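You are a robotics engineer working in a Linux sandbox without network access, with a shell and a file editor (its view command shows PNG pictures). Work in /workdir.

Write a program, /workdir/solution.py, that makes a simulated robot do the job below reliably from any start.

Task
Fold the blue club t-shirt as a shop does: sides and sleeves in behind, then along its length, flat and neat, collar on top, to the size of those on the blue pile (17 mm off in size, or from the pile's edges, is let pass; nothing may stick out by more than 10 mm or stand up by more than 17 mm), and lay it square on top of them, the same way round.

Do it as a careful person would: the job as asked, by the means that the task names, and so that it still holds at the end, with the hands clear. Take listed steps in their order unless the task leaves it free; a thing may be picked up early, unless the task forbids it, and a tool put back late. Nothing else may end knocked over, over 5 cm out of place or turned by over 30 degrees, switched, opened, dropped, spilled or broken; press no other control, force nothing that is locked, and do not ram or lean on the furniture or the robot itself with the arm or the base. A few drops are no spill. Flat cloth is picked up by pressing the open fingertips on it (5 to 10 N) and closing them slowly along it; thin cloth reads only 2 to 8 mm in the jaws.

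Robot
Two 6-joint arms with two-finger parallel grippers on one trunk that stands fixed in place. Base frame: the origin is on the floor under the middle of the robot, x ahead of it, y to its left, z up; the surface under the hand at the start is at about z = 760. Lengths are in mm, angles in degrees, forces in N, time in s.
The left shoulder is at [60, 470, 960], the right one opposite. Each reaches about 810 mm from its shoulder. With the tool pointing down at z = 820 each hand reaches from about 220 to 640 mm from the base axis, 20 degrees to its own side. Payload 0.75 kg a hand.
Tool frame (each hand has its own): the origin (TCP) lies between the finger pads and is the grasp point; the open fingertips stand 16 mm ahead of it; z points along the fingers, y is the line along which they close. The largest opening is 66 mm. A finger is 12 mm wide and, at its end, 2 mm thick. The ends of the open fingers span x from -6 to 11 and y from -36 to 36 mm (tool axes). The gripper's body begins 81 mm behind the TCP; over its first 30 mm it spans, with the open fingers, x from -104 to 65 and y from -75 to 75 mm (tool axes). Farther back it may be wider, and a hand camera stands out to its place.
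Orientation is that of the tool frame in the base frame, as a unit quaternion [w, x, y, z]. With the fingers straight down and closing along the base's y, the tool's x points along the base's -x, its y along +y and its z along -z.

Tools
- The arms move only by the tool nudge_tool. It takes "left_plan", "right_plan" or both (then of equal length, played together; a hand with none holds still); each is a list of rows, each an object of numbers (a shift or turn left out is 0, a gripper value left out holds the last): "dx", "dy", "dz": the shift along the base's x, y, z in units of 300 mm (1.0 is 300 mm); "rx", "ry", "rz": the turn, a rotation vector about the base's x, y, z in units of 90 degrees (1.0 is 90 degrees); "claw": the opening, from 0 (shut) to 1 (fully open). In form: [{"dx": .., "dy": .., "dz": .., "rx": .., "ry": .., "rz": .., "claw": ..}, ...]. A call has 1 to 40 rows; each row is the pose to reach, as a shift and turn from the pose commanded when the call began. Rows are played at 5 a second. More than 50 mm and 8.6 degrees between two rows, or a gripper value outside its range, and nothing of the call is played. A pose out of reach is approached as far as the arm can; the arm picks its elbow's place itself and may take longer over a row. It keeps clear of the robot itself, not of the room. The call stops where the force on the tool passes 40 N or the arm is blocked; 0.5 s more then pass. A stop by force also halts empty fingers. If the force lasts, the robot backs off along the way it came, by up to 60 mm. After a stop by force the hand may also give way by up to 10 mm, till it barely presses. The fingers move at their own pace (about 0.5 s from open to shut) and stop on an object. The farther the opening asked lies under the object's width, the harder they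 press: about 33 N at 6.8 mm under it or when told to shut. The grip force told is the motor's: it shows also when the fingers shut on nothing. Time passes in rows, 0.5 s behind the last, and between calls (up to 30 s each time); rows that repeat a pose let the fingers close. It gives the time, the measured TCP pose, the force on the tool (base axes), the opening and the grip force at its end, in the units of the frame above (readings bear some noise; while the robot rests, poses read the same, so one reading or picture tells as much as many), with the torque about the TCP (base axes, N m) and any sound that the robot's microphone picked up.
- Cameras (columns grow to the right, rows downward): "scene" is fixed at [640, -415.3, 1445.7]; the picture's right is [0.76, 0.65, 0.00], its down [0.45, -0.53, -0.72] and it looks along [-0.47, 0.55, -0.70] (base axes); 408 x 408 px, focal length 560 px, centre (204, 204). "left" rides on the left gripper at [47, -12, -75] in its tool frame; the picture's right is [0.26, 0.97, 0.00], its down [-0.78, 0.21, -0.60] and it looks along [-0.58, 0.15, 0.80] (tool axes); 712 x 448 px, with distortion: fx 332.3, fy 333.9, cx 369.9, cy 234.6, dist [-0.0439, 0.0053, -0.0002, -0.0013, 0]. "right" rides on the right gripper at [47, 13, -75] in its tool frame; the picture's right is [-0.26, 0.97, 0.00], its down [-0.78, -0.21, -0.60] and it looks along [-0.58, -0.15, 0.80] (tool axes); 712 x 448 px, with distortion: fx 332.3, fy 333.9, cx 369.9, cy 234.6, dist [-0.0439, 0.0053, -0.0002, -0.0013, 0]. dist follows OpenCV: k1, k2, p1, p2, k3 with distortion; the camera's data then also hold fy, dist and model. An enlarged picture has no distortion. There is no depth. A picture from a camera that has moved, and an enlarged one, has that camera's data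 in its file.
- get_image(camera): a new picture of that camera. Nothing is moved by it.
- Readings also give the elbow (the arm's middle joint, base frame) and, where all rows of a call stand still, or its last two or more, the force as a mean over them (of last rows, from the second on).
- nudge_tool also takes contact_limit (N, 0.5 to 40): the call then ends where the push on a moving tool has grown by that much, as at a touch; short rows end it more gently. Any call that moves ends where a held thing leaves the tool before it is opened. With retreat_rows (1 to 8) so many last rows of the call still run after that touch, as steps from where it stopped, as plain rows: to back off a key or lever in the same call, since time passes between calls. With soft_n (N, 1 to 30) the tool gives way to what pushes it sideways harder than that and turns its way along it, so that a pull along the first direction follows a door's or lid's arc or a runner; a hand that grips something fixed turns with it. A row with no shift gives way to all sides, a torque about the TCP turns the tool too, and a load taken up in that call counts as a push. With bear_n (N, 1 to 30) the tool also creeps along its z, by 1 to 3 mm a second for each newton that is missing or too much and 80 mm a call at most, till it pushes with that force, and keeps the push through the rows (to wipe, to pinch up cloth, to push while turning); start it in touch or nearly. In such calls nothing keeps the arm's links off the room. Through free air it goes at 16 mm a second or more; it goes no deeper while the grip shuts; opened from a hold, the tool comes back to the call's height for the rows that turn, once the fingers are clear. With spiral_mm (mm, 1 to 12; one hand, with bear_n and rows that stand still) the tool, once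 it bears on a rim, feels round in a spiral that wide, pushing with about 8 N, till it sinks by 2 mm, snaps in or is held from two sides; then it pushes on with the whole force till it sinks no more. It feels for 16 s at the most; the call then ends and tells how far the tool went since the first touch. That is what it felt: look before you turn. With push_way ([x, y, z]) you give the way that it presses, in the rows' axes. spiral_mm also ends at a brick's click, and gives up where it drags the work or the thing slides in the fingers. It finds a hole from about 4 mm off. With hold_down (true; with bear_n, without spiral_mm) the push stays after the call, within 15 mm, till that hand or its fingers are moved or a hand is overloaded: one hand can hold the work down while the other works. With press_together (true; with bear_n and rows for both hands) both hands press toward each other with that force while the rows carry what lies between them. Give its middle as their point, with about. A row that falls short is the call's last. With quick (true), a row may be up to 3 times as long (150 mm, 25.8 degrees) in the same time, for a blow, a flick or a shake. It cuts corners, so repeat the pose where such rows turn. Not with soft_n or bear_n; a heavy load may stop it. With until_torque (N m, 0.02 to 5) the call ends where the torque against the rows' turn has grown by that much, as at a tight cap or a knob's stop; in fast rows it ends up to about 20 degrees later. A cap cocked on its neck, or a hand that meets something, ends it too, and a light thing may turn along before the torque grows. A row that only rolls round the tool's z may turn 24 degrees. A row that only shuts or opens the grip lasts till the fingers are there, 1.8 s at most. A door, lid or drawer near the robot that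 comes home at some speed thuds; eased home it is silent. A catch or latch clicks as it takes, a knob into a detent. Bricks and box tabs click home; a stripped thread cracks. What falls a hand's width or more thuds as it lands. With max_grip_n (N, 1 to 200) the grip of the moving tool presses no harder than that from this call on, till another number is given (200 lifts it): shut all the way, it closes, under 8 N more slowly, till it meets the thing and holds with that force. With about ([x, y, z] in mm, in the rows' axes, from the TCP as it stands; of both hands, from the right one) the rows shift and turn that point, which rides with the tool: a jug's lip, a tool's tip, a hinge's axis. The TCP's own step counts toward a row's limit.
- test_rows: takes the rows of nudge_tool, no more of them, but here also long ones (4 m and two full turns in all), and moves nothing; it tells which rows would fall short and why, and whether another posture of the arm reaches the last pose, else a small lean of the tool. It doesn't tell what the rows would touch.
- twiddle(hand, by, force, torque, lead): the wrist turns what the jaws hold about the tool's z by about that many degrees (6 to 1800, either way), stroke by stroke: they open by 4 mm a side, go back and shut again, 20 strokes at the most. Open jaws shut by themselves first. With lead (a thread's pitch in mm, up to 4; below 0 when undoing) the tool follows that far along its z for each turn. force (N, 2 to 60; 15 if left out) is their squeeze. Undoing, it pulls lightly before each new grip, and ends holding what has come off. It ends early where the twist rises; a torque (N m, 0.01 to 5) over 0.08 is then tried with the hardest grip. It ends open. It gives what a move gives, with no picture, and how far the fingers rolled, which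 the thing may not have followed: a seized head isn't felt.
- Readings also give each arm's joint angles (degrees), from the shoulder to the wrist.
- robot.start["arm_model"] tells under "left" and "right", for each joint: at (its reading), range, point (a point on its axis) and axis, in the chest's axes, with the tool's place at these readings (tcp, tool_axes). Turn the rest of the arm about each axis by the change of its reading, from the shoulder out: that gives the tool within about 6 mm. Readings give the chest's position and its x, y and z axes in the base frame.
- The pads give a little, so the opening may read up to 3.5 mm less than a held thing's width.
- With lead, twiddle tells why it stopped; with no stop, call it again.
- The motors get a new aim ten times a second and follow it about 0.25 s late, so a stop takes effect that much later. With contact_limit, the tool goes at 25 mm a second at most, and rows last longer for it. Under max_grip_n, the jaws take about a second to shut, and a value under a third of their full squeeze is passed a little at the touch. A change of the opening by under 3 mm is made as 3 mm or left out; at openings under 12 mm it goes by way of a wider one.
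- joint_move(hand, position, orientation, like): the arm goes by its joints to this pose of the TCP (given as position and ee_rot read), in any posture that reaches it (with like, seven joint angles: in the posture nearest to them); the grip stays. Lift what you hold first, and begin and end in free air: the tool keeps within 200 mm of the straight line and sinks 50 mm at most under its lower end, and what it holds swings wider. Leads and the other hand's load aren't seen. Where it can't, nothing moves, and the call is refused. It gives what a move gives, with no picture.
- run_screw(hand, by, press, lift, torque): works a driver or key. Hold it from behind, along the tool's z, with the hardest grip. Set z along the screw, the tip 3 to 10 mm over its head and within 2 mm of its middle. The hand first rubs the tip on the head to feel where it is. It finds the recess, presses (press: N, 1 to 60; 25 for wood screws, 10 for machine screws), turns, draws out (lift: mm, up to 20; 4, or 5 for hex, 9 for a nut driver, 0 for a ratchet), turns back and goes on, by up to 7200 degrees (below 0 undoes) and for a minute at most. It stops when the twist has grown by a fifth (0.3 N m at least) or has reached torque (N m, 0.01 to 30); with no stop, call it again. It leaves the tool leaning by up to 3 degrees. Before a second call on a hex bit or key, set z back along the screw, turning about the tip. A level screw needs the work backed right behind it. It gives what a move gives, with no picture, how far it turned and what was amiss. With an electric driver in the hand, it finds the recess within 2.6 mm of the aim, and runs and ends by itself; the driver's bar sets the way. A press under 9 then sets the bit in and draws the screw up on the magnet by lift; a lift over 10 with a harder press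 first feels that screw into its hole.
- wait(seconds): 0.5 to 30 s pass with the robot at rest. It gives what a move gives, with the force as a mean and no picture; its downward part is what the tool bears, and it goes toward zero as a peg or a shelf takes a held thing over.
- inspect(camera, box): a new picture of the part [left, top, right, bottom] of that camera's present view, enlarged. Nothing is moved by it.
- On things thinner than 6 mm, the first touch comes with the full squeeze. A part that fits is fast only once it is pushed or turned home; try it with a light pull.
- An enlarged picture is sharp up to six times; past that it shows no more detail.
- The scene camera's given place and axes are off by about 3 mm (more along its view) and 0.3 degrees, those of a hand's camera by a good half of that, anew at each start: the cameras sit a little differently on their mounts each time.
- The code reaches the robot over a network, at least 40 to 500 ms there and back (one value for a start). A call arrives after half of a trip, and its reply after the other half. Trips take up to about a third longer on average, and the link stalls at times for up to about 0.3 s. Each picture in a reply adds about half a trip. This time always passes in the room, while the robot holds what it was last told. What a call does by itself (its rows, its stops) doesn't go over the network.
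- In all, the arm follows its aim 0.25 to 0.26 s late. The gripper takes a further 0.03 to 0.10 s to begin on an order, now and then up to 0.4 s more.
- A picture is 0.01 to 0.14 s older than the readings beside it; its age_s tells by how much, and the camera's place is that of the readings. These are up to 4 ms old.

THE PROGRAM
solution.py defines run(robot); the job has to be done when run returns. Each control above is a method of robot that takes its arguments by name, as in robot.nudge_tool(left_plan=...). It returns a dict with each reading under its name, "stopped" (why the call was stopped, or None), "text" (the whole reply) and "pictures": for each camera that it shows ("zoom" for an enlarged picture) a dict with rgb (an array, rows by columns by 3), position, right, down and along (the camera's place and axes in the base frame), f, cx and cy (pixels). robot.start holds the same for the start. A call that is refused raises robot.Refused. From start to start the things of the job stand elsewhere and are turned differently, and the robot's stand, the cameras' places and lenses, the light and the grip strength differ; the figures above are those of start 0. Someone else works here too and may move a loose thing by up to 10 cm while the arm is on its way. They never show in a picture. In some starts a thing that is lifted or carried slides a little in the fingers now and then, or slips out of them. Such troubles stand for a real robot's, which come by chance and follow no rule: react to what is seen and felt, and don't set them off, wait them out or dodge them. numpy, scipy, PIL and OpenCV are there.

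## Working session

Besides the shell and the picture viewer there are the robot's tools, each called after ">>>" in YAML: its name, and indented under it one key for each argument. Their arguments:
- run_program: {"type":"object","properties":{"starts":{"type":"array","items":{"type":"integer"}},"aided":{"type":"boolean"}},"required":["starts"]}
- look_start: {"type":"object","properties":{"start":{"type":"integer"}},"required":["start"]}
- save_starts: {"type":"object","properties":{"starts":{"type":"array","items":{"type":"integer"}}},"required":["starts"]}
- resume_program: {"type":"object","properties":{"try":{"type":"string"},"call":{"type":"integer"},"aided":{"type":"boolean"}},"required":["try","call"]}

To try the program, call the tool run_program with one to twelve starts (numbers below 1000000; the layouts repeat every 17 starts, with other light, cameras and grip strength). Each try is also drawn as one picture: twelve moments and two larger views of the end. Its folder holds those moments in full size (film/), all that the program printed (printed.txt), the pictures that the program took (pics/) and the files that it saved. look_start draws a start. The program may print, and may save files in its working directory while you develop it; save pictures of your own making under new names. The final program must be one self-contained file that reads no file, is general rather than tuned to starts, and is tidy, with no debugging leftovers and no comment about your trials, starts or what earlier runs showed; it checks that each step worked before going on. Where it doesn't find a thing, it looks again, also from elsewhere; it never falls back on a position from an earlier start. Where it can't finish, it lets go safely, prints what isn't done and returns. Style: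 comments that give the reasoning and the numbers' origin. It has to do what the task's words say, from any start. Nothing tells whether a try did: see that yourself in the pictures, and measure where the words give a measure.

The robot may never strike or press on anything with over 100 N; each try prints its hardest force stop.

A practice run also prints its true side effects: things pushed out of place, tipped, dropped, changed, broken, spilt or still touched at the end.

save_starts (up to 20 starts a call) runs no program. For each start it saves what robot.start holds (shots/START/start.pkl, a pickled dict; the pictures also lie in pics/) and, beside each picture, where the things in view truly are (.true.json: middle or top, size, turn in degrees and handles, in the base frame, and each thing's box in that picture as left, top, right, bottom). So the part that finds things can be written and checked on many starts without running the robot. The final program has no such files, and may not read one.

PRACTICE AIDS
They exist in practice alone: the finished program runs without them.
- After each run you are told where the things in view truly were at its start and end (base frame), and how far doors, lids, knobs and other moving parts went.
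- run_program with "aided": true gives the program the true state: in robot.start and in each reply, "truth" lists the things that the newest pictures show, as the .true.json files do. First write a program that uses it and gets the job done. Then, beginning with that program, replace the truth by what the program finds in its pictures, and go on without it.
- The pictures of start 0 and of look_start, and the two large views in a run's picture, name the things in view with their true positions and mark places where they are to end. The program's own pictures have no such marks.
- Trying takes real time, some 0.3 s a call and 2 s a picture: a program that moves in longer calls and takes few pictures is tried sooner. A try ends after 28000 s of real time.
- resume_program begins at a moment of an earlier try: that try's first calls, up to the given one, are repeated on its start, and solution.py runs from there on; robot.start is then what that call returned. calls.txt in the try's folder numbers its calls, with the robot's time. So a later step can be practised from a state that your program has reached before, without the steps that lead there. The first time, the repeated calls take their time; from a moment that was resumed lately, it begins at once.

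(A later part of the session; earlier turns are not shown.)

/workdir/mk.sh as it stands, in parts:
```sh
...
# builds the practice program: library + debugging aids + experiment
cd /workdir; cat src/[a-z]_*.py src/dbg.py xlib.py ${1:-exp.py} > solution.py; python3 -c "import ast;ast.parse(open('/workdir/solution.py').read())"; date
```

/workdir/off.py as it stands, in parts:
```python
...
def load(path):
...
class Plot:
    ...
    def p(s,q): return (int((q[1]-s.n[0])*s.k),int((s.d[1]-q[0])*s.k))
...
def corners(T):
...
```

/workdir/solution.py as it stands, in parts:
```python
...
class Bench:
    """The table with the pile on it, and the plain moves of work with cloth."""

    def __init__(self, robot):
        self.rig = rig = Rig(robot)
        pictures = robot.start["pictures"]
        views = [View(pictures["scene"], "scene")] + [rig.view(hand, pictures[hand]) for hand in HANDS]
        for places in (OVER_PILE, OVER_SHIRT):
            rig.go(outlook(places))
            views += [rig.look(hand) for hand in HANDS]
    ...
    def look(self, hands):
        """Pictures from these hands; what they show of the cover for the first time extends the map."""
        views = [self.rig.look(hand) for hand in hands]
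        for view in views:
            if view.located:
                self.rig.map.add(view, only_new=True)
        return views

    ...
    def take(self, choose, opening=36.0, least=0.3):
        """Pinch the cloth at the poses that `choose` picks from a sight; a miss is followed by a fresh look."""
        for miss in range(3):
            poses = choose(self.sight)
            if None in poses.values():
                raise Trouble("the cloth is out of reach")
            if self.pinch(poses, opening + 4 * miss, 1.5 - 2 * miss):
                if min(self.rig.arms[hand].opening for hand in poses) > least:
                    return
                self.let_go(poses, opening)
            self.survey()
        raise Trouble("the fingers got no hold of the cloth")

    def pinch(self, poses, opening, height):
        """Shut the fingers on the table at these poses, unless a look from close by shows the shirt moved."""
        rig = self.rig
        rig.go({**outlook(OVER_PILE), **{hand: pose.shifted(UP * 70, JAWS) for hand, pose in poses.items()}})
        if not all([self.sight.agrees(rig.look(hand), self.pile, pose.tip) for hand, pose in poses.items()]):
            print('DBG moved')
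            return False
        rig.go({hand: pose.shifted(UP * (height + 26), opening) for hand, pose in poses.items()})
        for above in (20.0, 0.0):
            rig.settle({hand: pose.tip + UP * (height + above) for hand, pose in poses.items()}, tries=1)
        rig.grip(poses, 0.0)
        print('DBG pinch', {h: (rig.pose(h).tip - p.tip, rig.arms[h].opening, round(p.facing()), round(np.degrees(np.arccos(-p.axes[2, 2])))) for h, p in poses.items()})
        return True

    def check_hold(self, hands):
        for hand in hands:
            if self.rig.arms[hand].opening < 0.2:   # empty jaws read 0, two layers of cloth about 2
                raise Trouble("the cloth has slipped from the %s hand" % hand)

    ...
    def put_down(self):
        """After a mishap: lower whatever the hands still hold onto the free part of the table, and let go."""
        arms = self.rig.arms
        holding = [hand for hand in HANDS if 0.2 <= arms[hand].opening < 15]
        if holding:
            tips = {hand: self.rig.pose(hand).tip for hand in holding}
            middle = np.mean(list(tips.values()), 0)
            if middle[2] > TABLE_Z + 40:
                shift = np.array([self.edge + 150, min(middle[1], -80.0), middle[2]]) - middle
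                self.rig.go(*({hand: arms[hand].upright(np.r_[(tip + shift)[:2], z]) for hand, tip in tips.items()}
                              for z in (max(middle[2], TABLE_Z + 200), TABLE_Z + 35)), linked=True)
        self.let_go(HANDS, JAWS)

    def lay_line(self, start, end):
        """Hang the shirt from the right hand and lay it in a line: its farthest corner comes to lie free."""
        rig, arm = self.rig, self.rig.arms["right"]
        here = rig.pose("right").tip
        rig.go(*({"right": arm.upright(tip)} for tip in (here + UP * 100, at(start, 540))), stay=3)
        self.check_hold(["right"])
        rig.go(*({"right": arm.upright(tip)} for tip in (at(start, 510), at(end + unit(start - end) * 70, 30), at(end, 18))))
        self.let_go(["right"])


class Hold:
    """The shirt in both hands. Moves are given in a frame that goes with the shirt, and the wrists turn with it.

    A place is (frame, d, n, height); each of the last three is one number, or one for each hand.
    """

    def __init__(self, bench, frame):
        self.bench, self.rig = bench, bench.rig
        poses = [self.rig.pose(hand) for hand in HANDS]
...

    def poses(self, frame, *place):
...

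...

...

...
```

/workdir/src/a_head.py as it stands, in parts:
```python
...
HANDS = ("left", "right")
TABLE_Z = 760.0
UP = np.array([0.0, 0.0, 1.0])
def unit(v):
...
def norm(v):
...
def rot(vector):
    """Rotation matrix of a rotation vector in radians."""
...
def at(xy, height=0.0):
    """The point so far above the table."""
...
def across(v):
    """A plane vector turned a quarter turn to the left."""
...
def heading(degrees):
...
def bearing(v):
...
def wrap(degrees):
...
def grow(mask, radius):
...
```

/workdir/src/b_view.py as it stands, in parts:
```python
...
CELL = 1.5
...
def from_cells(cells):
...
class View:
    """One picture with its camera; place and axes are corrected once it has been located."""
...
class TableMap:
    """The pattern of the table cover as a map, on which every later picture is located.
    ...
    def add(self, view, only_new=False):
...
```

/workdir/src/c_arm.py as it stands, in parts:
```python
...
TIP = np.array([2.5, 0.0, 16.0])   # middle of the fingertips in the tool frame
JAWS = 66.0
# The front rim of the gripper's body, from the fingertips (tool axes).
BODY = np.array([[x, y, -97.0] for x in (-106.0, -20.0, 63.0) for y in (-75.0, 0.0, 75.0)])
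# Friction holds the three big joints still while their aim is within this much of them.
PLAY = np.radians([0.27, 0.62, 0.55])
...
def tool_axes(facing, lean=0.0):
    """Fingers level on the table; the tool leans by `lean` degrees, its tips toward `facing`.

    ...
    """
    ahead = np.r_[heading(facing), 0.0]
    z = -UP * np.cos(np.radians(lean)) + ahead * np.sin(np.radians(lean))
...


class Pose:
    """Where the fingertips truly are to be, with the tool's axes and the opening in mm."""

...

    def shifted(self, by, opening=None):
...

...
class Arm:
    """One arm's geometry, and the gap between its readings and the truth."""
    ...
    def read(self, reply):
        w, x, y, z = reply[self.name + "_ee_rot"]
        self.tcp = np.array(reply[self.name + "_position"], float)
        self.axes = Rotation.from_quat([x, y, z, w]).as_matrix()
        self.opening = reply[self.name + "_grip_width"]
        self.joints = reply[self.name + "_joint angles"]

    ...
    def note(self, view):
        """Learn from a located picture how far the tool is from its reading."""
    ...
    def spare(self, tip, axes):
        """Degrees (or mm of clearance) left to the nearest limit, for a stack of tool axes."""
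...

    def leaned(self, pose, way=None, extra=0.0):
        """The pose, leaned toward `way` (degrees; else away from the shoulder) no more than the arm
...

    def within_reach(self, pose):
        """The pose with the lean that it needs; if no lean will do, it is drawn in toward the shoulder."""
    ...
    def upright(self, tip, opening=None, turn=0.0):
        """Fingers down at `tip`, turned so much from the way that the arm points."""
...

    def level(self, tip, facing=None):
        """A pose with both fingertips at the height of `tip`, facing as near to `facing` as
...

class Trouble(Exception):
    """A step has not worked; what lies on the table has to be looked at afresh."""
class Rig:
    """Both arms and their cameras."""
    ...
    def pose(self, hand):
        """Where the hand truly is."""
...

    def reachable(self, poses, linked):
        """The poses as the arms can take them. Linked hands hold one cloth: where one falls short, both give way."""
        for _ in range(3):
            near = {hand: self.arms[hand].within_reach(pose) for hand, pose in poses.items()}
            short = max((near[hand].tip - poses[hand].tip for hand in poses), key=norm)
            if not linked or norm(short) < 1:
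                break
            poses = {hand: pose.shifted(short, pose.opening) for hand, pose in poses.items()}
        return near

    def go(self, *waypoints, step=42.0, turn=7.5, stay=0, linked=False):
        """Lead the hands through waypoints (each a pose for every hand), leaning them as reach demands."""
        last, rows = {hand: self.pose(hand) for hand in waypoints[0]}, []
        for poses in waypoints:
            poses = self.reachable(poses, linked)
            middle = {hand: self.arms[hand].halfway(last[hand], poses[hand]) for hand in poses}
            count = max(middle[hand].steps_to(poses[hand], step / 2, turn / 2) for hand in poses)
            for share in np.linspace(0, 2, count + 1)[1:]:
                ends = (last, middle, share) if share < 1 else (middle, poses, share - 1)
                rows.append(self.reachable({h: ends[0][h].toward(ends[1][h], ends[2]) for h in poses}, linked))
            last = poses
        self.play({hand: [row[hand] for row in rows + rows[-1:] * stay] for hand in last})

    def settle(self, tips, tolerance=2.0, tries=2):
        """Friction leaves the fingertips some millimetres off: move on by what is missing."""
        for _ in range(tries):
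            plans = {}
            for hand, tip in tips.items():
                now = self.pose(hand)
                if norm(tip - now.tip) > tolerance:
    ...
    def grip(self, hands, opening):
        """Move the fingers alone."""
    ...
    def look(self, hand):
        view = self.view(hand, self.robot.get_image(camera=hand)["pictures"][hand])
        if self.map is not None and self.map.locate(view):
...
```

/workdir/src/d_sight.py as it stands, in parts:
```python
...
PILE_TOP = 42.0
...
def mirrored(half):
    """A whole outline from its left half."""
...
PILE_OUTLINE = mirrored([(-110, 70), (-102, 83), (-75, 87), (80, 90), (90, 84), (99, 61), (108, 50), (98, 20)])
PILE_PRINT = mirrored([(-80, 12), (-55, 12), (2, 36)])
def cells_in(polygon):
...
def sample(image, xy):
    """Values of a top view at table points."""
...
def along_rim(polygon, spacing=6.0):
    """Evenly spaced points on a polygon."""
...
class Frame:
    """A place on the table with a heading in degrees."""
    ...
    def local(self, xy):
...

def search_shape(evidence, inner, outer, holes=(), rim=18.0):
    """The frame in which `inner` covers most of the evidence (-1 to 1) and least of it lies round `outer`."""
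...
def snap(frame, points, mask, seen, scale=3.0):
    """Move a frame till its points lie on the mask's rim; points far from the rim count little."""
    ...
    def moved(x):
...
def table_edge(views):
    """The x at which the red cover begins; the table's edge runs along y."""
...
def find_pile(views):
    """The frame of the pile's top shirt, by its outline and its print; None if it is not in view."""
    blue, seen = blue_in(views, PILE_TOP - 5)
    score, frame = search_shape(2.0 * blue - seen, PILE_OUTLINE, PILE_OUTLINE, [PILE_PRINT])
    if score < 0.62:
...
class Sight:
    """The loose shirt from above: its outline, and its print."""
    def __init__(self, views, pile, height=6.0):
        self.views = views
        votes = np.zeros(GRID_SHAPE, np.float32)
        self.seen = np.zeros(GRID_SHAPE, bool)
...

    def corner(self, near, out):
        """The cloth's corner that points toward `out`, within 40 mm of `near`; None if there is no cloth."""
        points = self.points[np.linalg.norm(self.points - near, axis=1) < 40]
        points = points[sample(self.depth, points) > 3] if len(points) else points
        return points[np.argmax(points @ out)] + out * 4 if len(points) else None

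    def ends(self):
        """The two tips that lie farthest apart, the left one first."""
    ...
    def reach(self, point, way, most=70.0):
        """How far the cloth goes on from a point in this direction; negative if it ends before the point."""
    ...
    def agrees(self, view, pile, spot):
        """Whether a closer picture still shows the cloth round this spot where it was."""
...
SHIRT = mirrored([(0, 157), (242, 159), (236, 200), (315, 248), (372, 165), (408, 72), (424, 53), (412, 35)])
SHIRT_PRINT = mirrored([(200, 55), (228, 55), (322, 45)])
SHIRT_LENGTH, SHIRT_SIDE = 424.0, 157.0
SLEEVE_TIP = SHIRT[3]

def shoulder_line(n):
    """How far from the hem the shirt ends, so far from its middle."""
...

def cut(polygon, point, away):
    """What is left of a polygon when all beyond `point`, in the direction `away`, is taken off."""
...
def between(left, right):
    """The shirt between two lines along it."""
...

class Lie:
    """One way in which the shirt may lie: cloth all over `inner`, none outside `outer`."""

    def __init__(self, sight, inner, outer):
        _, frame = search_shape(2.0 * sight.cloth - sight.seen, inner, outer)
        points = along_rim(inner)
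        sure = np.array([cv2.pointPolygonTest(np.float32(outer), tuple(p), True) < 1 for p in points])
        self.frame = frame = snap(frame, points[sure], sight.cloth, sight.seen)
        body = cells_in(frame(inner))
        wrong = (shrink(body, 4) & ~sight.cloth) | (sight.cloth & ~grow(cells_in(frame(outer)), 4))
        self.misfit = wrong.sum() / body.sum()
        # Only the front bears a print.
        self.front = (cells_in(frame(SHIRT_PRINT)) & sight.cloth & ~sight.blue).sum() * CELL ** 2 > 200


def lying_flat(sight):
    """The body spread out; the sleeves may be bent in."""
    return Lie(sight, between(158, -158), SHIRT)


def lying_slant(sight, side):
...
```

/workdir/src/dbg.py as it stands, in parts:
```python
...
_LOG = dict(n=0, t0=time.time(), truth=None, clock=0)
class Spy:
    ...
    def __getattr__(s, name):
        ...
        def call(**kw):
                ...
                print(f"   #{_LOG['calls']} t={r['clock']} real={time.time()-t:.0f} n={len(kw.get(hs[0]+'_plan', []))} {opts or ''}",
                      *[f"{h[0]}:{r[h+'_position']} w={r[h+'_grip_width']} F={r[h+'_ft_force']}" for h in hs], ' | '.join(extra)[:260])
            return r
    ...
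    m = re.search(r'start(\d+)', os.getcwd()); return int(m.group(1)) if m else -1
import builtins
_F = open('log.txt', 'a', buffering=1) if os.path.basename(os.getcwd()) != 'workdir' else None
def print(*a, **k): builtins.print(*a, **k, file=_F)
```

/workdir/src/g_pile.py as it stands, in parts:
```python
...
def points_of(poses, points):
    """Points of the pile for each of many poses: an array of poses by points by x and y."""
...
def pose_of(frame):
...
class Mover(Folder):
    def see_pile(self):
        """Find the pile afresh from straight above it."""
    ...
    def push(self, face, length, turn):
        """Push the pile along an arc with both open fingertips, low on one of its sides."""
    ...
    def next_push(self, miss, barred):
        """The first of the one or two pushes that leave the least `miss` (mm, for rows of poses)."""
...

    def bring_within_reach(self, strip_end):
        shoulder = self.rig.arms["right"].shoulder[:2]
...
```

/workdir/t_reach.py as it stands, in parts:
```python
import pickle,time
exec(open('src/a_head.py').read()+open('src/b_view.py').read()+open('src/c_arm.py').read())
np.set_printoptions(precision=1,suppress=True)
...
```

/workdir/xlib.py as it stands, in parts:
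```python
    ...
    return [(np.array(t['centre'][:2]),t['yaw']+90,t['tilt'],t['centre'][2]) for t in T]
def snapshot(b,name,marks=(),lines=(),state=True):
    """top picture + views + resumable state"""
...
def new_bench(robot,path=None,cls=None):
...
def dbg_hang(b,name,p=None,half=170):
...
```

```bash
cd /workdir && cat > t9.py <<'E'
import pickle,glob,re,numpy as np
from scipy.optimize import least_squares
D=[x for f in glob.glob('/workdir/runs/027_start*/probe.pkl') for x in pickle.load(open(f,'rb'))]
R=[]
for still,tip,ax0,u,ax,op,gaps,txt in D:
    if txt.startswith('every'): R.append((ax0,u,ax,op,None))
    elif 'meet the other' in txt:
        k=int(re.search(r'\(row (\d+):',txt).group(1))
        if k>1: R.append((ax0,u,ax,op,gaps[k-1]+4))
g=np.array([r[4] or 0 for r in R]); print(len(R),np.histogram(g,np.arange(0,260,20)))
print([x[-1][-170:] for x in D if 'meet the other' in x[-1]][:4])
A0=np.array([r[0] for r in R]);A1=np.array([r[2] for r in R]);U=np.array([r[1] for r in R])
def thr(P,rad):
    # largest gap at which some sphere pair touches
    a=np.einsum('nij,kj->nki',A0,P); b=np.einsum('nij,kj->nki',A1,P)
    w=a[:,:,None]-b[:,None]; al=np.einsum('nkli,ni->nkl',w,U); pe2=(w**2).sum(-1)-al**2
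    q=(rad[:,None]+rad[None])**2-pe2
    return np.where(q>0,al+np.sqrt(np.maximum(q,1e-6)),al-3*np.sqrt(np.abs(q))).max((1,2))
for n,init in (('axis',[[0,0,-s,45] for s in (60,110,160,216)]),('free',[[0,0,-60,25],[0,0,-110,45],[0,0,-160,45],[0,0,-216,45],[50,0,-110,30],[-60,0,-110,30],[0,40,-110,20],[0,-40,-110,20]])):
    x0=np.array(init,float)
    def f(x):
        x=x.reshape(-1,4); t=thr(x[:,:3],x[:,3]); return np.r_[np.where(g>0,t-g,np.maximum(t-12,0)),0.05*(x-x0).ravel()]
    r=least_squares(f,x0.ravel(),loss='soft_l1',f_scale=8); e=f(r.x)[:len(g)]
    print(n,r.x.reshape(-1,4).round(),np.percentile(e,[2,10,50,90,98]).round())
E
python3 t9.py
```

```text
572 (array([320,  33,  55,  23,  54,  26,  22,  10,  13,   2,   6,   5]), array([  0,  20,  40,  60,  80, 100, 120, 140, 160, 180, 200, 220, 240]))
['her arm; short by 4.0 mm and 0.0 degrees; no clear posture reaches the last pose from here; it does with the tool turned by [28.0, -5.0, 8.0] degrees about the base axes)', 'r arm; short by 10.0 mm and 0.0 degrees; no clear posture reaches the last pose from here; it does with the tool turned by [-10.0, 28.0, 6.0] degrees about the base axes)', 'er arm; short by 7.0 mm and 0.0 degrees; no clear posture reaches the last pose from here; it does with the tool turned by [1.0, -14.0, -5.0] degrees about the base axes)', 'ther arm; short by 9.0 mm and 0.0 degrees; no clear posture reaches the last pose from here; it does with the tool turned by [12.0, 8.0, 4.0] degrees about the base axes)']
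axis [[  -9.   -1.  -68.   26.]
 [ -71.   -2. -134.   19.]
 [  -5.   -3. -163.   52.]
 [   4.    2. -226.   57.]] [-36. -16.   0.  24.  43.]
free [[  -5.   -6.  -50.   16.]
 [  -1.    2. -150.   45.]
 [  -9.   -2. -164.   49.]
 [   4.    2. -218.   54.]
 [  31.    2. -119.    6.]
 [ -87.   -0. -123.    7.]
 [   5.   32. -106.   10.]
 [   5.  -32. -120.   12.]] [-37. -14.   0.  15.  35.]
```

```bash
cd /workdir && cat > t10.py <<'E'
exec(open('off.py').read())
st=pickle.load(open('shots/0/start.pkl','rb'))
arms={h:Arm(h,st) for h in HANDS}
HULL=np.array([[x,s*y,z] for x,y in ((-106,35),(-25,75),(25,75),(63,35)) for s in (1,-1) for z in (-97,-135)]+[[52*np.cos(a),52*np.sin(a),-250] for a in np.arange(0,6.2,0.785)]+[[x,y,0] for x in (-9,9) for y in (-36,36)],float)
W=np.array([np.r_[heading(a)*np.cos(e),np.sin(e)] for a in range(0,360,10) for e in np.radians(range(-60,61,15))])
def cands(h,p,ridge):
    arm=arms[h]; rad=bearing(p-arm.shoulder[:2]); out=[]
    for turn in range(-140,141,5):
        f=rad+turn
        ax=np.array([tool_axes(f,l) for l in range(-50,51,5)]); sp=arm.spare(at(p),ax)
        for a,s,l in zip(ax,sp,range(-50,51,5)):
            if s>=0.5: out.append((abs(wrap(2*(f-ridge)))/2,wrap(f),l,turn,at(p)+HULL@a.T))
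    return out
def best(pl,pr,ridge,margin=15):
    L,R=cands('left',np.array(pl,float),ridge),cands('right',np.array(pr,float),ridge)
    if not L or not R: print(pl,pr,'none');return
    hl=np.array([(c[-1]@W.T).max(0) for c in L]); hr=np.array([(c[-1]@W.T).min(0) for c in R])
    sep=np.array([(hr-a).max(1) for a in hl]); cost=np.array([c[0]**2+0.1*c[2]**2 for c in L])[:,None]+np.array([c[0]**2+0.1*c[2]**2 for c in R])
    cost[sep<margin]=1e9; i,j=np.unravel_index(cost.argmin(),cost.shape)
    print(pl,pr,'ridge',ridge,'L err/facing/lean/turn',np.round(L[i][:4]),'R',np.round(R[j][:4]),'sep',sep[i,j].round())
for xc in (418,459):
  for y in (50,0,-50,-100,-135,-170):
    best((xc-67,y),(xc+67,y),0)
for ang in (-20,-45):
  for c in ((400,-60),(400,-110),(440,-80)):
    u=heading(ang)*66; best(tuple((c-u).round()),tuple((c+u).round()),ang)
for c in ((470,130),(520,100),(560,60),(600,30),(560,0)):
  for ang in (-90,-70,-110):
    u=heading(ang)*66; best(tuple((c-u).round()),tuple((c+u).round()),ang)
E
python3 t10.py
```

```text
(351, 50) (485, 50) ridge 0 L err/facing/lean/turn [   0.  180.  -35. -125.] R [ 31.  31.  25. -20.] sep 16.0
(351, 0) (485, 0) ridge 0 L err/facing/lean/turn [   2. -178.  -30. -120.] R [  2.  -2.  20. -50.] sep 17.0
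(351, -50) (485, -50) ridge 0 L err/facing/lean/turn [   1.  179.  -15. -120.] R [  0.  -0.   5. -45.] sep 23.0
(351, -100) (485, -100) ridge 0 L err/facing/lean/turn [   8.  172.  -25. -125.] R [  1.   1.   0. -40.] sep 50.0
(351, -135) (485, -135) ridge 0 L err/facing/lean/turn [  19.  161.  -35. -135.] R [  2.  -2.   0. -40.] sep 56.0
(351, -170) (485, -170) ridge 0 L err/facing/lean/turn [ 31. -31.  50.  35.] R [  0.   0.   0. -35.] sep 48.0
(392, 50) (526, 50) ridge 0 L err/facing/lean/turn [   7.  173.  -35. -135.] R [53. 53. 35.  5.] sep 17.0
(392, 0) (526, 0) ridge 0 L err/facing/lean/turn [  10.  170.  -35. -135.] R [ 25.  25.  25. -20.] sep 17.0
(392, -50) (526, -50) ridge 0 L err/facing/lean/turn [   2.  178.  -25. -125.] R [  2.   2.  15. -40.] sep 19.0
(392, -100) (526, -100) ridge 0 L err/facing/lean/turn [  10.  170.  -35. -130.] R [  2.  -2.   5. -40.] sep 52.0
(392, -135) (526, -135) ridge 0 L err/facing/lean/turn [ 21. -21.  50.  40.] R [  1.   1.   0. -35.] sep 52.0
(392, -170) (526, -170) ridge 0 L err/facing/lean/turn [ 38. -38.  50.  25.] R [  2.  -2.   0. -35.] sep 43.0
(np.float64(338.0), np.float64(-37.0)) (np.float64(462.0), np.float64(-83.0)) ridge -20 L err/facing/lean/turn [   1.  159.   -5. -140.] R [  1. -21.  -5. -65.] sep 22.0
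(np.float64(338.0), np.float64(-87.0)) (np.float64(462.0), np.float64(-133.0)) ridge -20 L err/facing/lean/turn [   2.  162.  -15. -135.] R [  0. -20.   0. -60.] sep 33.0
(np.float64(378.0), np.float64(-57.0)) (np.float64(502.0), np.float64(-103.0)) ridge -20 L err/facing/lean/turn [   1.  161.  -10. -140.] R [  0. -20.   0. -60.] sep 23.0
(np.float64(353.0), np.float64(-13.0)) (np.float64(447.0), np.float64(-107.0)) ridge -45 L err/facing/lean/turn [  1. -44.  15.  15.] R [  2. -47. -15. -90.] sep 17.0
(np.float64(353.0), np.float64(-63.0)) (np.float64(447.0), np.float64(-157.0)) ridge -45 L err/facing/lean/turn [  1. -46.  15.  15.] R [  1. -46. -15. -85.] sep 17.0
(np.float64(393.0), np.float64(-33.0)) (np.float64(487.0), np.float64(-127.0)) ridge -45 L err/facing/lean/turn [  1. -46.  15.  10.] R [  1. -46. -15. -85.] sep 18.0
(np.float64(470.0), np.float64(196.0)) (np.float64(470.0), np.float64(64.0)) ridge -90 L err/facing/lean/turn [  1.  91.   0. 125.] R [ 3. 87. 30. 35.] sep 23.0
(np.float64(447.0), np.float64(192.0)) (np.float64(493.0), np.float64(68.0)) ridge -70 L err/facing/lean/turn [  1. -71.   5. -35.] R [19. 91. 50. 40.] sep 19.0
(np.float64(493.0), np.float64(192.0)) (np.float64(447.0), np.float64(68.0)) ridge -110 L err/facing/lean/turn [  2.  72.  -5. 105.] R [ 1. 69. 25. 15.] sep 21.0
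(np.float64(520.0), np.float64(166.0)) (np.float64(520.0), np.float64(34.0)) ridge -90 L err/facing/lean/turn [  2.  92.   0. 125.] R [ 2. 88. 40. 40.] sep 48.0
(np.float64(497.0), np.float64(162.0)) (np.float64(543.0), np.float64(38.0)) ridge -70 L err/facing/lean/turn [  0. -70.  10. -35.] R [29. 81. 50. 35.] sep 24.0
(np.float64(543.0), np.float64(162.0)) (np.float64(497.0), np.float64(38.0)) ridge -110 L err/facing/lean/turn [  2.  72.  -5. 105.] R [ 1. 69. 25. 20.] sep 21.0
(np.float64(560.0), np.float64(126.0)) (np.float64(560.0), np.float64(-6.0)) ridge -90 L err/facing/lean/turn [  0.  90. -10. 125.] R [ 7. 83. 40. 40.] sep 63.0
(np.float64(537.0), np.float64(122.0)) (np.float64(583.0), np.float64(-2.0)) ridge -70 L err/facing/lean/turn [  1. -71.  10. -35.] R [33. 77. 50. 35.] sep 21.0
(np.float64(583.0), np.float64(122.0)) (np.float64(537.0), np.float64(-2.0)) ridge -110 L err/facing/lean/turn [ 11. -99.  30. -65.] R [ 1. 69. 25. 25.] sep 28.0
(np.float64(600.0), np.float64(96.0)) (np.float64(600.0), np.float64(-36.0)) ridge -90 L err/facing/lean/turn [  5. -85.  35. -50.] R [11. 79. 50. 40.] sep 85.0
(np.float64(577.0), np.float64(92.0)) (np.float64(623.0), np.float64(-32.0)) ridge -70 L err/facing/lean/turn [  1. -71.  20. -35.] R [47. 63. 45. 25.] sep 34.0
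(np.float64(623.0), np.float64(92.0)) (np.float64(577.0), np.float64(-32.0)) ridge -110 L err/facing/lean/turn [ 31. -79.  45. -45.] R [ 0. 70. 30. 30.] sep 65.0
(np.float64(560.0), np.float64(66.0)) (np.float64(560.0), np.float64(-66.0)) ridge -90 L err/facing/lean/turn [  1.  91. -25. 130.] R [ 1. 89. 25. 50.] sep 62.0
(np.float64(537.0), np.float64(62.0)) (np.float64(583.0), np.float64(-62.0)) ridge -70 L err/facing/lean/turn [  1. -71.  15. -30.] R [22. 88. 40. 50.] sep 24.0
(np.float64(583.0), np.float64(62.0)) (np.float64(537.0), np.float64(-62.0)) ridge -110 L err/facing/lean/turn [ 22. -88.  40. -50.] R [ 1. 71. 15. 30.] sep 24.0
```

```bash
cd /workdir && cat > t11.py <<'E'
exec(open('off.py').read())
from multiprocessing import Pool
files=sorted(glob.glob('runs/025_start*/open*.views')+glob.glob('runs/025_start*/near*.views')+glob.glob('runs/024_start*/s[34].views')+glob.glob('runs/025_start*/line0.views'))
def side_lie(s,side):
    m=(1,side)
    inner=np.vstack([[(120,158)],SHIRT[1:6],[(400,30),(330,10),(215,85)]])*m
    outer=np.vstack([[(40,158)],SHIRT[1:7],[(424,-40),(40,-40)]])*m
    chain=along_rim(inner); chain=chain[[cv2.pointPolygonTest(np.float32(SHIRT),tuple(p),True)<1.5 for p in chain]]
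    return inner,chain
def search(evid,inner,chain):
    coarse=4; small=cv2.resize(evid.astype(np.float32),None,fx=1/coarse,fy=1/coarse,interpolation=cv2.INTER_AREA); size=CELL*coarse
    mid=(inner.min(0)+inner.max(0))/2; half=int((np.linalg.norm(inner-mid,axis=1).max()+24)/size)+2; best=(-9e9,None)
    for a in range(0,360,4):
        F=Frame((0,0),a); z=np.zeros((2*half+1,)*2,np.uint8)
        body=cv2.fillPoly(z.copy(),[np.int32(np.round((F(inner-mid)[:,::-1]/size+half)*8))],1,shift=3)>0
        c=np.int32(np.round(F(chain-mid)/size+half)); z[c[:,0],c[:,1]]=1; band=grow(z,3)
        w=np.where(body,np.where(band,1,0.3),-1.0*band).astype(np.float32)
        _,sc,_,cell=cv2.minMaxLoc(cv2.filter2D(small,-1,w,borderType=cv2.BORDER_CONSTANT)); sc/=np.abs(w).sum()
        if sc>best[0]: best=(sc,Frame(Frame(from_cells((np.array(cell)+0.5)*coarse-0.5),a)(-mid),a))
    return best
def one(f):
    V,T,e=load(f); s=Sight(V,Frame(*e['pile'])); C=corners(T); out=[]; t=time.time()
    for side in (1,-1):
        inner,chain=side_lie(s,side); sc,F=search(2.0*s.cloth-s.seen,inner,chain); F=snap(F,chain,s.cloth,s.seen)
        dep=np.abs(sample(s.depth,F(chain))); tipd=np.linalg.norm(C[2:4]-F(SLEEVE_TIP*(1,side)),axis=1); k=tipd.argmin()
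        front=(cells_in(F(SHIRT_PRINT))&s.cloth&~s.blue).sum()*CELL**2
        out.append((round(float(np.minimum(dep,15).mean()),1),round(float((dep>8).mean()),2),round(sc,2),side,round(F.angle),int(tipd[k]),int(norm(C[1-k]-F((0,157*side)))),int(front)))
    return f[5:-6],sorted(out),round(time.time()-t,1)
with Pool(2) as p:
    R=p.map(one,files)
for r in sorted(R,key=lambda r:r[1][0][0]): print(r[0],r[1][0],r[1][1][0:1]+r[1][1][5:7])
print(R[0][2])
E
python3 t11.py
```

```text
025_start0/open3 (1.1, 0.01, np.float32(0.9), 1, 148, 12, 16, 2666) (5.3, 2, 313)
024_start0/s3 (1.2, 0.0, np.float32(0.88), 1, 137, 11, 16, 2821) (7.2, 5, 585)
025_start14/open2 (1.2, 0.0, np.float32(0.89), -1, 216, 9, 10, 0) (6.9, 6, 582)
025_start1/open0 (1.3, 0.0, np.float32(0.84), -1, 221, 10, 16, 0) (7.4, 5, 586)
025_start2/open2 (1.3, 0.0, np.float32(0.87), -1, 222, 13, 7, 0) (6.8, 11, 571)
024_start5/s3 (1.4, 0.0, np.float32(0.88), 1, 138, 9, 18, 4119) (6.8, 8, 590)
025_start5/open2 (1.4, 0.0, np.float32(0.88), -1, 222, 14, 4, 0) (7.1, 11, 575)
025_start8/near3 (1.4, 0.0, np.float32(0.85), 1, 268, 12, 8, 0) (5.2, 370, 273)
024_start12/s3 (1.5, 0.0, np.float32(0.89), 1, 138, 12, 14, 3971) (6.8, 5, 585)
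024_start3/s3 (1.5, 0.0, np.float32(0.88), -1, 216, 18, 26, 29) (7.6, 259, 357)
024_start8/s3 (1.5, 0.0, np.float32(0.85), 1, 139, 15, 16, 2913) (7.4, 7, 570)
025_start15/open4 (1.5, 0.01, np.float32(0.89), -1, 231, 10, 39, 2) (6.9, 7, 579)
024_start16/s4 (1.6, 0.0, np.float32(0.85), -1, 85, 6, 21, 3831) (5.5, 346, 316)
025_start7/open7 (1.6, 0.03, np.float32(0.86), -1, 222, 16, 16, 0) (7.1, 10, 581)
024_start16/s3 (1.7, 0.01, np.float32(0.87), 1, 138, 12, 10, 3939) (5.4, 16, 320)
025_start0/open4 (1.7, 0.01, np.float32(0.86), -1, 217, 16, 68, 0) (7.2, 254, 357)
025_start2/open1 (1.7, 0.0, np.float32(0.87), 1, 144, 13, 42, 3636) (8.0, 252, 347)
024_start12/s4 (1.8, 0.0, np.float32(0.85), -1, 91, 3, 22, 4545) (5.3, 344, 329)
025_start12/open0 (1.8, 0.0, np.float32(0.86), -1, 226, 17, 13, 0) (7.0, 8, 571)
025_start8/near2 (1.8, 0.01, np.float32(0.83), 1, 273, 10, 6, 1548) (5.6, 339, 330)
024_start7/s3 (1.9, 0.03, np.float32(0.84), -1, 282, 17, 21, 504) (4.5, 148, 214)
024_start0/s4 (2.0, 0.01, np.float32(0.87), -1, 93, 5, 26, 3399) (5.8, 357, 337)
025_start13/open2 (2.0, 0.01, np.float32(0.85), -1, 219, 6, 12, 0) (7.1, 254, 369)
025_start15/open6 (2.0, 0.0, np.float32(0.87), -1, 227, 14, 19, 0) (6.8, 6, 570)
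025_start3/open1 (2.0, 0.0, np.float32(0.87), -1, 224, 10, 23, 3721) (7.2, 9, 582)
025_start7/open2 (2.0, 0.03, np.float32(0.85), 1, 140, 13, 39, 0) (6.8, 9, 543)
025_start0/open6 (2.1, 0.0, np.float32(0.83), -1, 234, 16, 8, 0) (7.7, 239, 357)
025_start16/near2 (2.1, 0.0, np.float32(0.87), 1, 276, 14, 22, 726) (5.5, 154, 166)
025_start16/open1 (2.1, 0.0, np.float32(0.86), -1, 224, 14, 27, 3654) (7.2, 7, 576)
024_start14/s3 (2.2, 0.0, np.float32(0.87), 1, 139, 18, 9, 3861) (6.8, 12, 565)
025_start3/near3 (2.2, 0.03, np.float32(0.82), 1, 273, 12, 14, 0) (5.4, 335, 335)
025_start7/near4 (2.2, 0.05, np.float32(0.83), 1, 276, 11, 30, 1309) (5.6, 136, 125)
025_start7/open6 (2.2, 0.04, np.float32(0.86), 1, 146, 8, 42, 1100) (7.4, 248, 361)
024_start14/s4 (2.4, 0.03, np.float32(0.81), -1, 87, 4, 15, 4556) (4.7, 354, 332)
025_start2/near3 (2.4, 0.07, np.float32(0.85), 1, 275, 1, 29, 0) (4.7, 347, 289)
025_start0/open0 (2.5, 0.05, np.float32(0.8), -1, 220, 12, 42, 0) (7.2, 10, 537)
025_start1/near1 (2.5, 0.05, np.float32(0.82), 1, 272, 8, 15, 0) (5.2, 359, 285)
025_start3/near2 (2.6, 0.03, np.float32(0.81), 1, 275, 14, 16, 1275) (4.9, 367, 273)
025_start5/near3 (2.6, 0.04, np.float32(0.82), 1, 279, 11, 56, 0) (5.6, 140, 113)
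025_start16/near3 (2.7, 0.05, np.float32(0.81), 1, 269, 3, 25, 0) (6.0, 313, 327)
025_start14/near3 (2.8, 0.09, np.float32(0.82), 1, 270, 10, 24, 0) (6.3, 143, 131)
025_start12/near1 (3.0, 0.09, np.float32(0.8), 1, 271, 4, 33, 0) (5.3, 123, 125)
025_start8/open1 (3.1, 0.09, np.float32(0.83), -1, 228, 15, 34, 2151) (7.3, 8, 571)
025_start5/open1 (3.5, 0.16, np.float32(0.79), 1, 148, 7, 40, 2655) (6.5, 242, 375)
025_start7/line0 (3.5, 0.08, np.float32(0.79), 1, 77, 187, 204, 49) (6.6, 181, 361)
025_start7/open0 (4.3, 0.19, np.float32(0.75), 1, 82, 190, 127, 6) (5.7, 191, 576)
025_start7/open3 (4.5, 0.19, np.float32(0.79), -1, 231, 15, 34, 3417) (7.6, 11, 554)
025_start15/open7 (4.6, 0.18, np.float32(0.78), 1, 135, 25, 34, 315) (7.8, 219, 377)
025_start7/near5 (4.8, 0.23, np.float32(0.77), -1, 118, 314, 335, 4) (6.1, 324, 319)
025_start15/open2 (4.9, 0.27, np.float32(0.77), -1, 232, 8, 20, 0) (7.3, 3, 585)
025_start16/open0 (5.2, 0.26, np.float32(0.78), 1, 67, 351, 327, 1095) (6.0, 343, 328)
024_start15/s3 (5.4, 0.26, np.float32(0.78), -1, 293, 332, 336, 0) (5.6, 321, 331)
025_start13/open1 (5.4, 0.23, np.float32(0.76), 1, 125, 13, 22, 3249) (7.4, 6, 547)
025_start14/line0 (5.4, 0.3, np.float32(0.69), 1, 349, 8, 311, 1345) (6.8, 150, 213)
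025_start2/open0 (5.4, 0.27, np.float32(0.78), 1, 65, 350, 338, 657) (5.6, 352, 331)
025_start8/open0 (5.8, 0.27, np.float32(0.72), 1, 99, 40, 494, 0) (6.3, 37, 80)
024_start8/s4 (5.9, 0.31, np.float32(0.43), -1, 26, 326, 308, 0) (7.2, 329, 317)
025_start16/line0 (5.9, 0.3, np.float32(0.72), 1, 348, 11, 293, 1579) (7.1, 165, 234)
025_start15/open1 (6.0, 0.3, np.float32(0.55), -1, 217, 128, 396, 0) (6.7, 9, 387)
024_start1/s3 (6.2, 0.32, np.float32(0.7), -1, 258, 283, 93, 0) (6.4, 279, 506)
025_start0/line0 (6.2, 0.32, np.float32(0.7), -1, 226, 176, 237, 6) (8.8, 0, 240)
025_start2/line0 (6.3, 0.35, np.float32(0.62), -1, 221, 38, 214, 6) (7.4, 101, 301)
025_start5/line0 (6.3, 0.35, np.float32(0.61), 1, 330, 50, 303, 4) (8.4, 74, 228)
025_start13/line0 (6.4, 0.35, np.float32(0.7), 1, 329, 163, 273, 4) (6.8, 55, 336)
024_start5/s4 (6.6, 0.35, np.float32(0.49), -1, 19, 320, 333, 0) (7.2, 303, 227)
025_start0/open7 (6.6, 0.36, np.float32(0.72), -1, 264, 76, 503, 2) (6.9, 79, 74)
025_start8/line0 (6.6, 0.36, np.float32(0.55), -1, 206, 21, 268, 0) (7.4, 81, 277)
025_start0/open1 (6.7, 0.35, np.float32(0.65), -1, 218, 20, 352, 2) (6.9, 161, 387)
025_start0/open5 (6.8, 0.38, np.float32(0.73), 1, 121, 16, 20, 0) (8.2, 10, 563)
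025_start15/open0 (6.9, 0.41, np.float32(0.7), -1, 236, 41, 84, 4) (7.3, 187, 351)
025_start15/open5 (6.9, 0.39, np.float32(0.66), -1, 228, 152, 338, 0) (7.2, 171, 222)
025_start3/open0 (6.9, 0.36, np.float32(0.63), 1, 114, 299, 81, 33) (8.4, 316, 475)
025_start3/line0 (7.0, 0.42, np.float32(0.51), -1, 19, 53, 304, 20) (7.4, 74, 433)
025_start5/open0 (7.0, 0.41, np.float32(0.51), 1, 335, 23, 339, 2) (10.1, 175, 143)
025_start7/open1 (7.0, 0.41, np.float32(0.64), 1, 99, 21, 581, 2) (7.4, 14, 79)
025_start1/line0 (7.1, 0.42, np.float32(0.47), 1, 158, 179, 294, 0) (7.6, 73, 268)
025_start12/line0 (7.1, 0.39, np.float32(0.61), 1, 324, 121, 287, 69) (8.3, 44, 189)
025_start15/open3 (7.1, 0.38, np.float32(0.51), 1, 328, 21, 366, 2) (8.3, 146, 413)
025_start0/open2 (7.3, 0.45, np.float32(0.44), -1, 215, 75, 203, 0) (8.1, 129, 363)
025_start15/line0 (7.3, 0.45, np.float32(0.59), 1, 330, 145, 257, 29) (7.6, 26, 259)
025_start14/open0 (8.1, 0.49, np.float32(0.64), -1, 249, 306, 84, 0) (8.9, 325, 478)
025_start14/open1 (9.3, 0.55, np.float32(0.5), -1, 258, 253, 501, 2) (9.3, 239, 94)
2.8
```

```bash
cd /workdir && mkdir -p old/025 && cp src/*.py exp.py old/025/ && python3 - <<'E'
import re
p='src/c_arm.py'; s=open(p).read()
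s=s.replace('''# The front rim of the gripper's body, from the fingertips (tool axes).
BODY = np.array([[x, y, -97.0] for x in (-106.0, -20.0, 63.0) for y in (-75.0, 0.0, 75.0)])
''','''# From the fingertips, in tool axes: the gripper's cross-shaped body; with it the open fingers and the wrist.
BODY = np.array([(x, side * y, z) for x, y in ((-106, 40), (-25, 75), (25, 75), (63, 40))
                 for side in (1, -1) for z in (-97.0, -135.0)])
HAND = np.vstack([BODY, [(x, y, 0) for x in (-9, 9) for y in (-36, 36)],
                  [(*heading(angle) * 52, -250) for angle in range(0, 360, 45)]])
WAYS = np.array([unit(np.r_[heading(angle), slope]) for angle in range(0, 360, 10) for slope in (-1, -0.4, 0, 0.4, 1)])
APART = 14.0      # the least gap between the hands; each may be some millimetres from where it is thought to be
MOST_TURN = 138.0   # of a hand from the way that its arm points; the wrist ends at 175, and leaning uses up some
''')
a=s.index('    ahead = np.r_[heading(facing), 0.0]'); b=s.index('class Pose:')
s=s[:a]+'''    angles = np.stack(np.broadcast_arrays(facing, np.negative(lean)), -1)
    return Rotation.from_euler("ZY", angles, degrees=True).as_matrix() * (-1, 1, -1)


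def tipped(axes, way, degrees):
    """Tool axes leaned so much, with the tips toward `way`."""
    turns = np.multiply.outer(np.radians(degrees), np.r_[-across(heading(way)), 0])
    return Rotation.from_rotvec(turns).as_matrix() @ axes


def gaps(left_tip, left_axes, right_tip, right_axes):
    """The gap between the hands for each pair from two stacks of tool axes, by the plane that parts them best."""
    left, right = (WAYS @ (tip[:, None] + axes @ HAND.T) for tip, axes in ((left_tip, left_axes), (right_tip, right_axes)))
    return (right.min(2) - left.max(2)[:, None]).max(2)


'''+s[b:]
a=s.index('    def leaned('); b=s.index('    def within_reach')
s=s[:a]+'''    def leaned(self, pose):
        """The pose, leaned away from the shoulder no more than the arm needs to reach it, and what is then spare."""
        axes = tipped(pose.axes, bearing(pose.tip - self.shoulder), np.arange(0, 110, 1.0))
        spare = self.spare(pose.tip, axes)
        best = np.argmax(np.minimum(spare, 0))
        return Pose(pose.tip, axes[best], pose.opening), spare[best]

'''+s[b:]
a=s.index('    def level('); b=s.index('class Trouble')
s=s[:a]+'''    def stances(self, tip, ridge, turns):
        """The best ways to stand at `tip` with both fingertips level, for a ridge of cloth that runs along
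        `ridge`, the hand's turn being between the two `turns`: their faults, and their tool axes."""
        straight = bearing(tip - self.shoulder)
        turn, lean = np.mgrid[0:360:5, -52:53:4].reshape(2, -1)
        turn = wrap(turn + ridge - straight)
        axes = tool_axes(straight + turn, lean)
        fault = (wrap(2 * (straight + turn - ridge)) / 2) ** 2 + 0.1 * lean ** 2 + 0.005 * turn ** 2
        fault[(self.spare(tip, axes) < 0.5) | (turn < turns[0]) | (turn > turns[1])] = np.inf
        best = np.argsort(fault)[:150]
        return fault[best], axes[best]


'''+s[b:]
a=s.index('    def reachable('); b=s.index('    def go(')
s=s[:a]+'''    def reachable(self, poses, linked):
        """The poses as the arms can take them. Linked hands hold one cloth: where one falls short, both give way."""
        for _ in range(3):
            near = {hand: self.arms[hand].within_reach(pose) for hand, pose in poses.items()}
            short = max((near[hand].tip - poses[hand].tip for hand in poses), key=norm)
            if not linked or norm(short) < 1:
                break
            poses = {hand: pose.shifted(short, pose.opening) for hand, pose in poses.items()}
        if len(near) == 2:   # where the hands come close, the left one leans out of the way
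            left, right = near["left"], near["right"]
            axes = tipped(left.axes, bearing(right.tip - left.tip), np.arange(0, 60, 2.0))
            room = np.minimum(gaps(left.tip, axes, right.tip, right.axes[None])[:, 0], APART)
            room[1:] += 5 * np.minimum(self.arms["left"].spare(left.tip, axes)[1:], 0)
            near["left"] = Pose(left.tip, axes[np.argmax(room)], left.opening)
            if room.max() < APART - 6: print('DBG close', room.max(), left.tip, right.tip)
        return near

    def stances(self, grips):
        """Level poses for one hand or both, clear of each other; `grips` holds what Arm.stances takes."""
        faults, axes = zip(*(self.arms[hand].stances(*grip) for hand, grip in grips.items()))
        tips, fault = [grip[0] for grip in grips.values()], faults[0]
        if len(grips) == 2:
            fault = np.where(gaps(tips[0], axes[0], tips[1], axes[1]) < APART, np.inf, np.add.outer(*faults))
        if np.isinf(fault.min()):
            return None
        best = np.unravel_index(np.argmin(fault), fault.shape)
        return {hand: Pose(tip, stack[i]) for hand, tip, stack, i in zip(grips, tips, axes, best)}

'''+s[b:]
open(p,'w').write(s)

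p='src/d_sight.py'; s=open(p).read()
a=s.index('def search_shape'); b=s.index('def snap')
s=s[:a]+'''def search_shape(evidence, polygons, rim):
    """The frame in which a shape (an outline, then its holes) covers most of the evidence (-1 to 1) and
    least of it lies just outside the points of its `rim`; with the share that agrees."""
    coarse = 4
    small = cv2.resize(evidence.astype(np.float32), None, fx=1 / coarse, fy=1 / coarse, interpolation=cv2.INTER_AREA)
    size, middle = CELL * coarse, (polygons[0].min(0) + polygons[0].max(0)) / 2
    half = int(np.linalg.norm(polygons[0] - middle, axis=1).max() / size) + 6
    best = (-np.inf, None)
    for angle in range(0, 360, 4):
        turned = Frame((half, half), angle)
        body, band = np.zeros((2, 2 * half + 1, 2 * half + 1), np.uint8)
        cv2.fillPoly(body, [np.int32(np.round(turned((p - middle) / size)[:, ::-1] * 8)) for p in polygons], 1, shift=3)
        band[tuple(np.int32(np.round(turned((rim - middle) / size))).T)] = 1
        weights = np.float32(np.where(grow(band, 3), 2.0 * body - 1, 0.3 * body))
        scores = cv2.filter2D(small, -1, weights / np.abs(weights).sum(), borderType=cv2.BORDER_CONSTANT)
        _, score, _, cell = cv2.minMaxLoc(scores)
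        if score > best[0]:
            place = Frame(from_cells((np.array(cell) + 0.5) * coarse - 0.5), angle)
            best = (score, Frame(place(-middle), angle))
    return best


'''+s[b:]
s=s.replace("search_shape(2.0 * blue - seen, PILE_OUTLINE, PILE_OUTLINE, [PILE_PRINT])","search_shape(2.0 * blue - seen, [PILE_OUTLINE, PILE_PRINT], np.vstack([along_rim(PILE_OUTLINE), along_rim(PILE_PRINT)]))\n    print('DBG pile score', round(score, 2))")
a=s.index('def shoulder_line'); b=s.index('def cut(')
s=s[:a]+s[b:]
a=s.index('class Lie:')
s=s[:a]+'''class Lie:
    """Where a flat part of the shirt lies. Only its true edges are fitted, unless it is `whole`."""

    def __init__(self, sight, part, whole=False):
        rim = along_rim(part)
        rim = rim[[whole or cv2.pointPolygonTest(np.float32(SHIRT), tuple(point), True) < 1.5 for point in rim]]
        _, frame = search_shape(2.0 * sight.cloth - sight.seen, [part], rim)
        self.frame = frame = snap(frame, rim, sight.cloth, sight.seen)
        self.misfit = float(np.minimum(np.abs(sample(sight.depth, frame(rim))), 15).mean())
        # Only the front bears a print.
        self.front = (cells_in(frame(SHIRT_PRINT)) & sight.cloth & ~sight.blue).sum() * CELL ** 2 > 200


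def flat_side(sight):
    """The lie of a sleeve with its shoulder and armpit, and its side (1 or -1); None if none lies flat."""
    part = np.vstack([[(120, 158)], SHIRT[1:6], [(400, 30), (330, 10), (215, 85)]])
    lie, side = min(((Lie(sight, part * (1, side)), side) for side in (1, -1)), key=lambda known: known[0].misfit)
    print('DBG side', round(lie.misfit, 1), side, lie.front, round(lie.frame.angle))
    return (lie, side) if lie.misfit < 3.3 else None   # mm; true fits are off by 1 to 3, false ones by 4 and more
'''
s=s.replace('''    def corner(self, near, out):
        """The cloth's corner that points toward `out`, within 40 mm of `near`; None if there is no cloth."""
        points = self.points[np.linalg.norm(self.points - near, axis=1) < 40]
        points = points[sample(self.depth, points) > 3] if len(points) else points
        return points[np.argmax(points @ out)] + out * 4 if len(points) else None
''','''    def corner(self, near, out, radius):
        """The cloth's corner that points toward `out`, within `radius` of `near`; None if there is none."""
        inner = self.points[sample(self.depth, self.points) > 3]
        inner = inner[np.linalg.norm(inner - near, axis=1) < radius + 8]
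        corner = inner[np.argmax(inner @ out)] + out * 4 if len(inner) else None
        return corner if len(inner) and norm(corner - near) < radius else None
''')
open(p,'w').write(s)
E
cat > src/e_cloth.py <<'E'


# ---------------------------------------------------------------- handling cloth

# Hand poses (x, y, height, facing, lean) whose pictures together show the whole work place,
# and those that show the pile's side of the table.
OVER_SHIRT = {"left": (370, 170, 410, -60, 10), "right": (332, -410, 435, 108, -12)}
OVER_PILE = {"left": (290, 400, 420, -15, -4), "right": (374, -300, 400, 10, -8)}


def outlook(places, ahead=0.0):
    return {hand: Pose(at((x + ahead, y), height), tool_axes(facing, lean), JAWS)
            for hand, (x, y, height, facing, lean) in places.items()}


class Bench:
    """The table with the pile on it, and the plain moves of work with cloth."""

    def __init__(self, robot):
        self.rig = rig = Rig(robot)
        pictures = robot.start["pictures"]
        views = [View(pictures["scene"], "scene")] + [rig.view(hand, pictures[hand]) for hand in HANDS]
        for places in (OVER_PILE, OVER_SHIRT):
            rig.go(outlook(places))
            views += [rig.look(hand) for hand in HANDS]
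        rig.map = TableMap(views)
        for hand, view in zip(HANDS, views[-2:]):
            rig.arms[hand].note(view)
        self.edge = table_edge(views)
        self.set_pile(find_pile(views[-4:]))
        self.sight = Sight(views[-2:], self.pile)

    def set_pile(self, frame):
        self.pile = frame
        for arm in self.rig.arms.values():
            arm.pile = frame

    def look(self, hands):
        """Pictures from these hands; what they show of the cover for the first time extends the map."""
        views = [self.rig.look(hand) for hand in hands]
        for view in views:
            if view.located:
                self.rig.map.add(view, only_new=True)
        return views

    def survey(self, height=6.0):
        """Look at the shirt from above with both hands; its widest part is so high."""
        self.rig.go(outlook(OVER_SHIRT, max(0.0, self.edge - 240)))
        self.sight = Sight(self.look(HANDS), self.pile, height)
        return self.sight

    def stances(self, grips, spin=0.0):
        """Poses for pinches (for each hand a spot, and the way that the ridge is to run) after which the
        wrists can still turn by `spin`; None if they are out of reach."""
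        if any(spot is None for spot, _ in grips.values()):
            return None
        turns = (-MOST_TURN - min(spin, 0), MOST_TURN - max(spin, 0))
        return self.rig.stances({hand: (at(spot), ridge, turns) for hand, (spot, ridge) in grips.items()})

    def take(self, choose, opening=36.0, least=0.3):
        """Pinch the cloth at the poses that `choose` picks from the sight; a miss is followed by a fresh look."""
        for miss in range(3):
            poses = choose()
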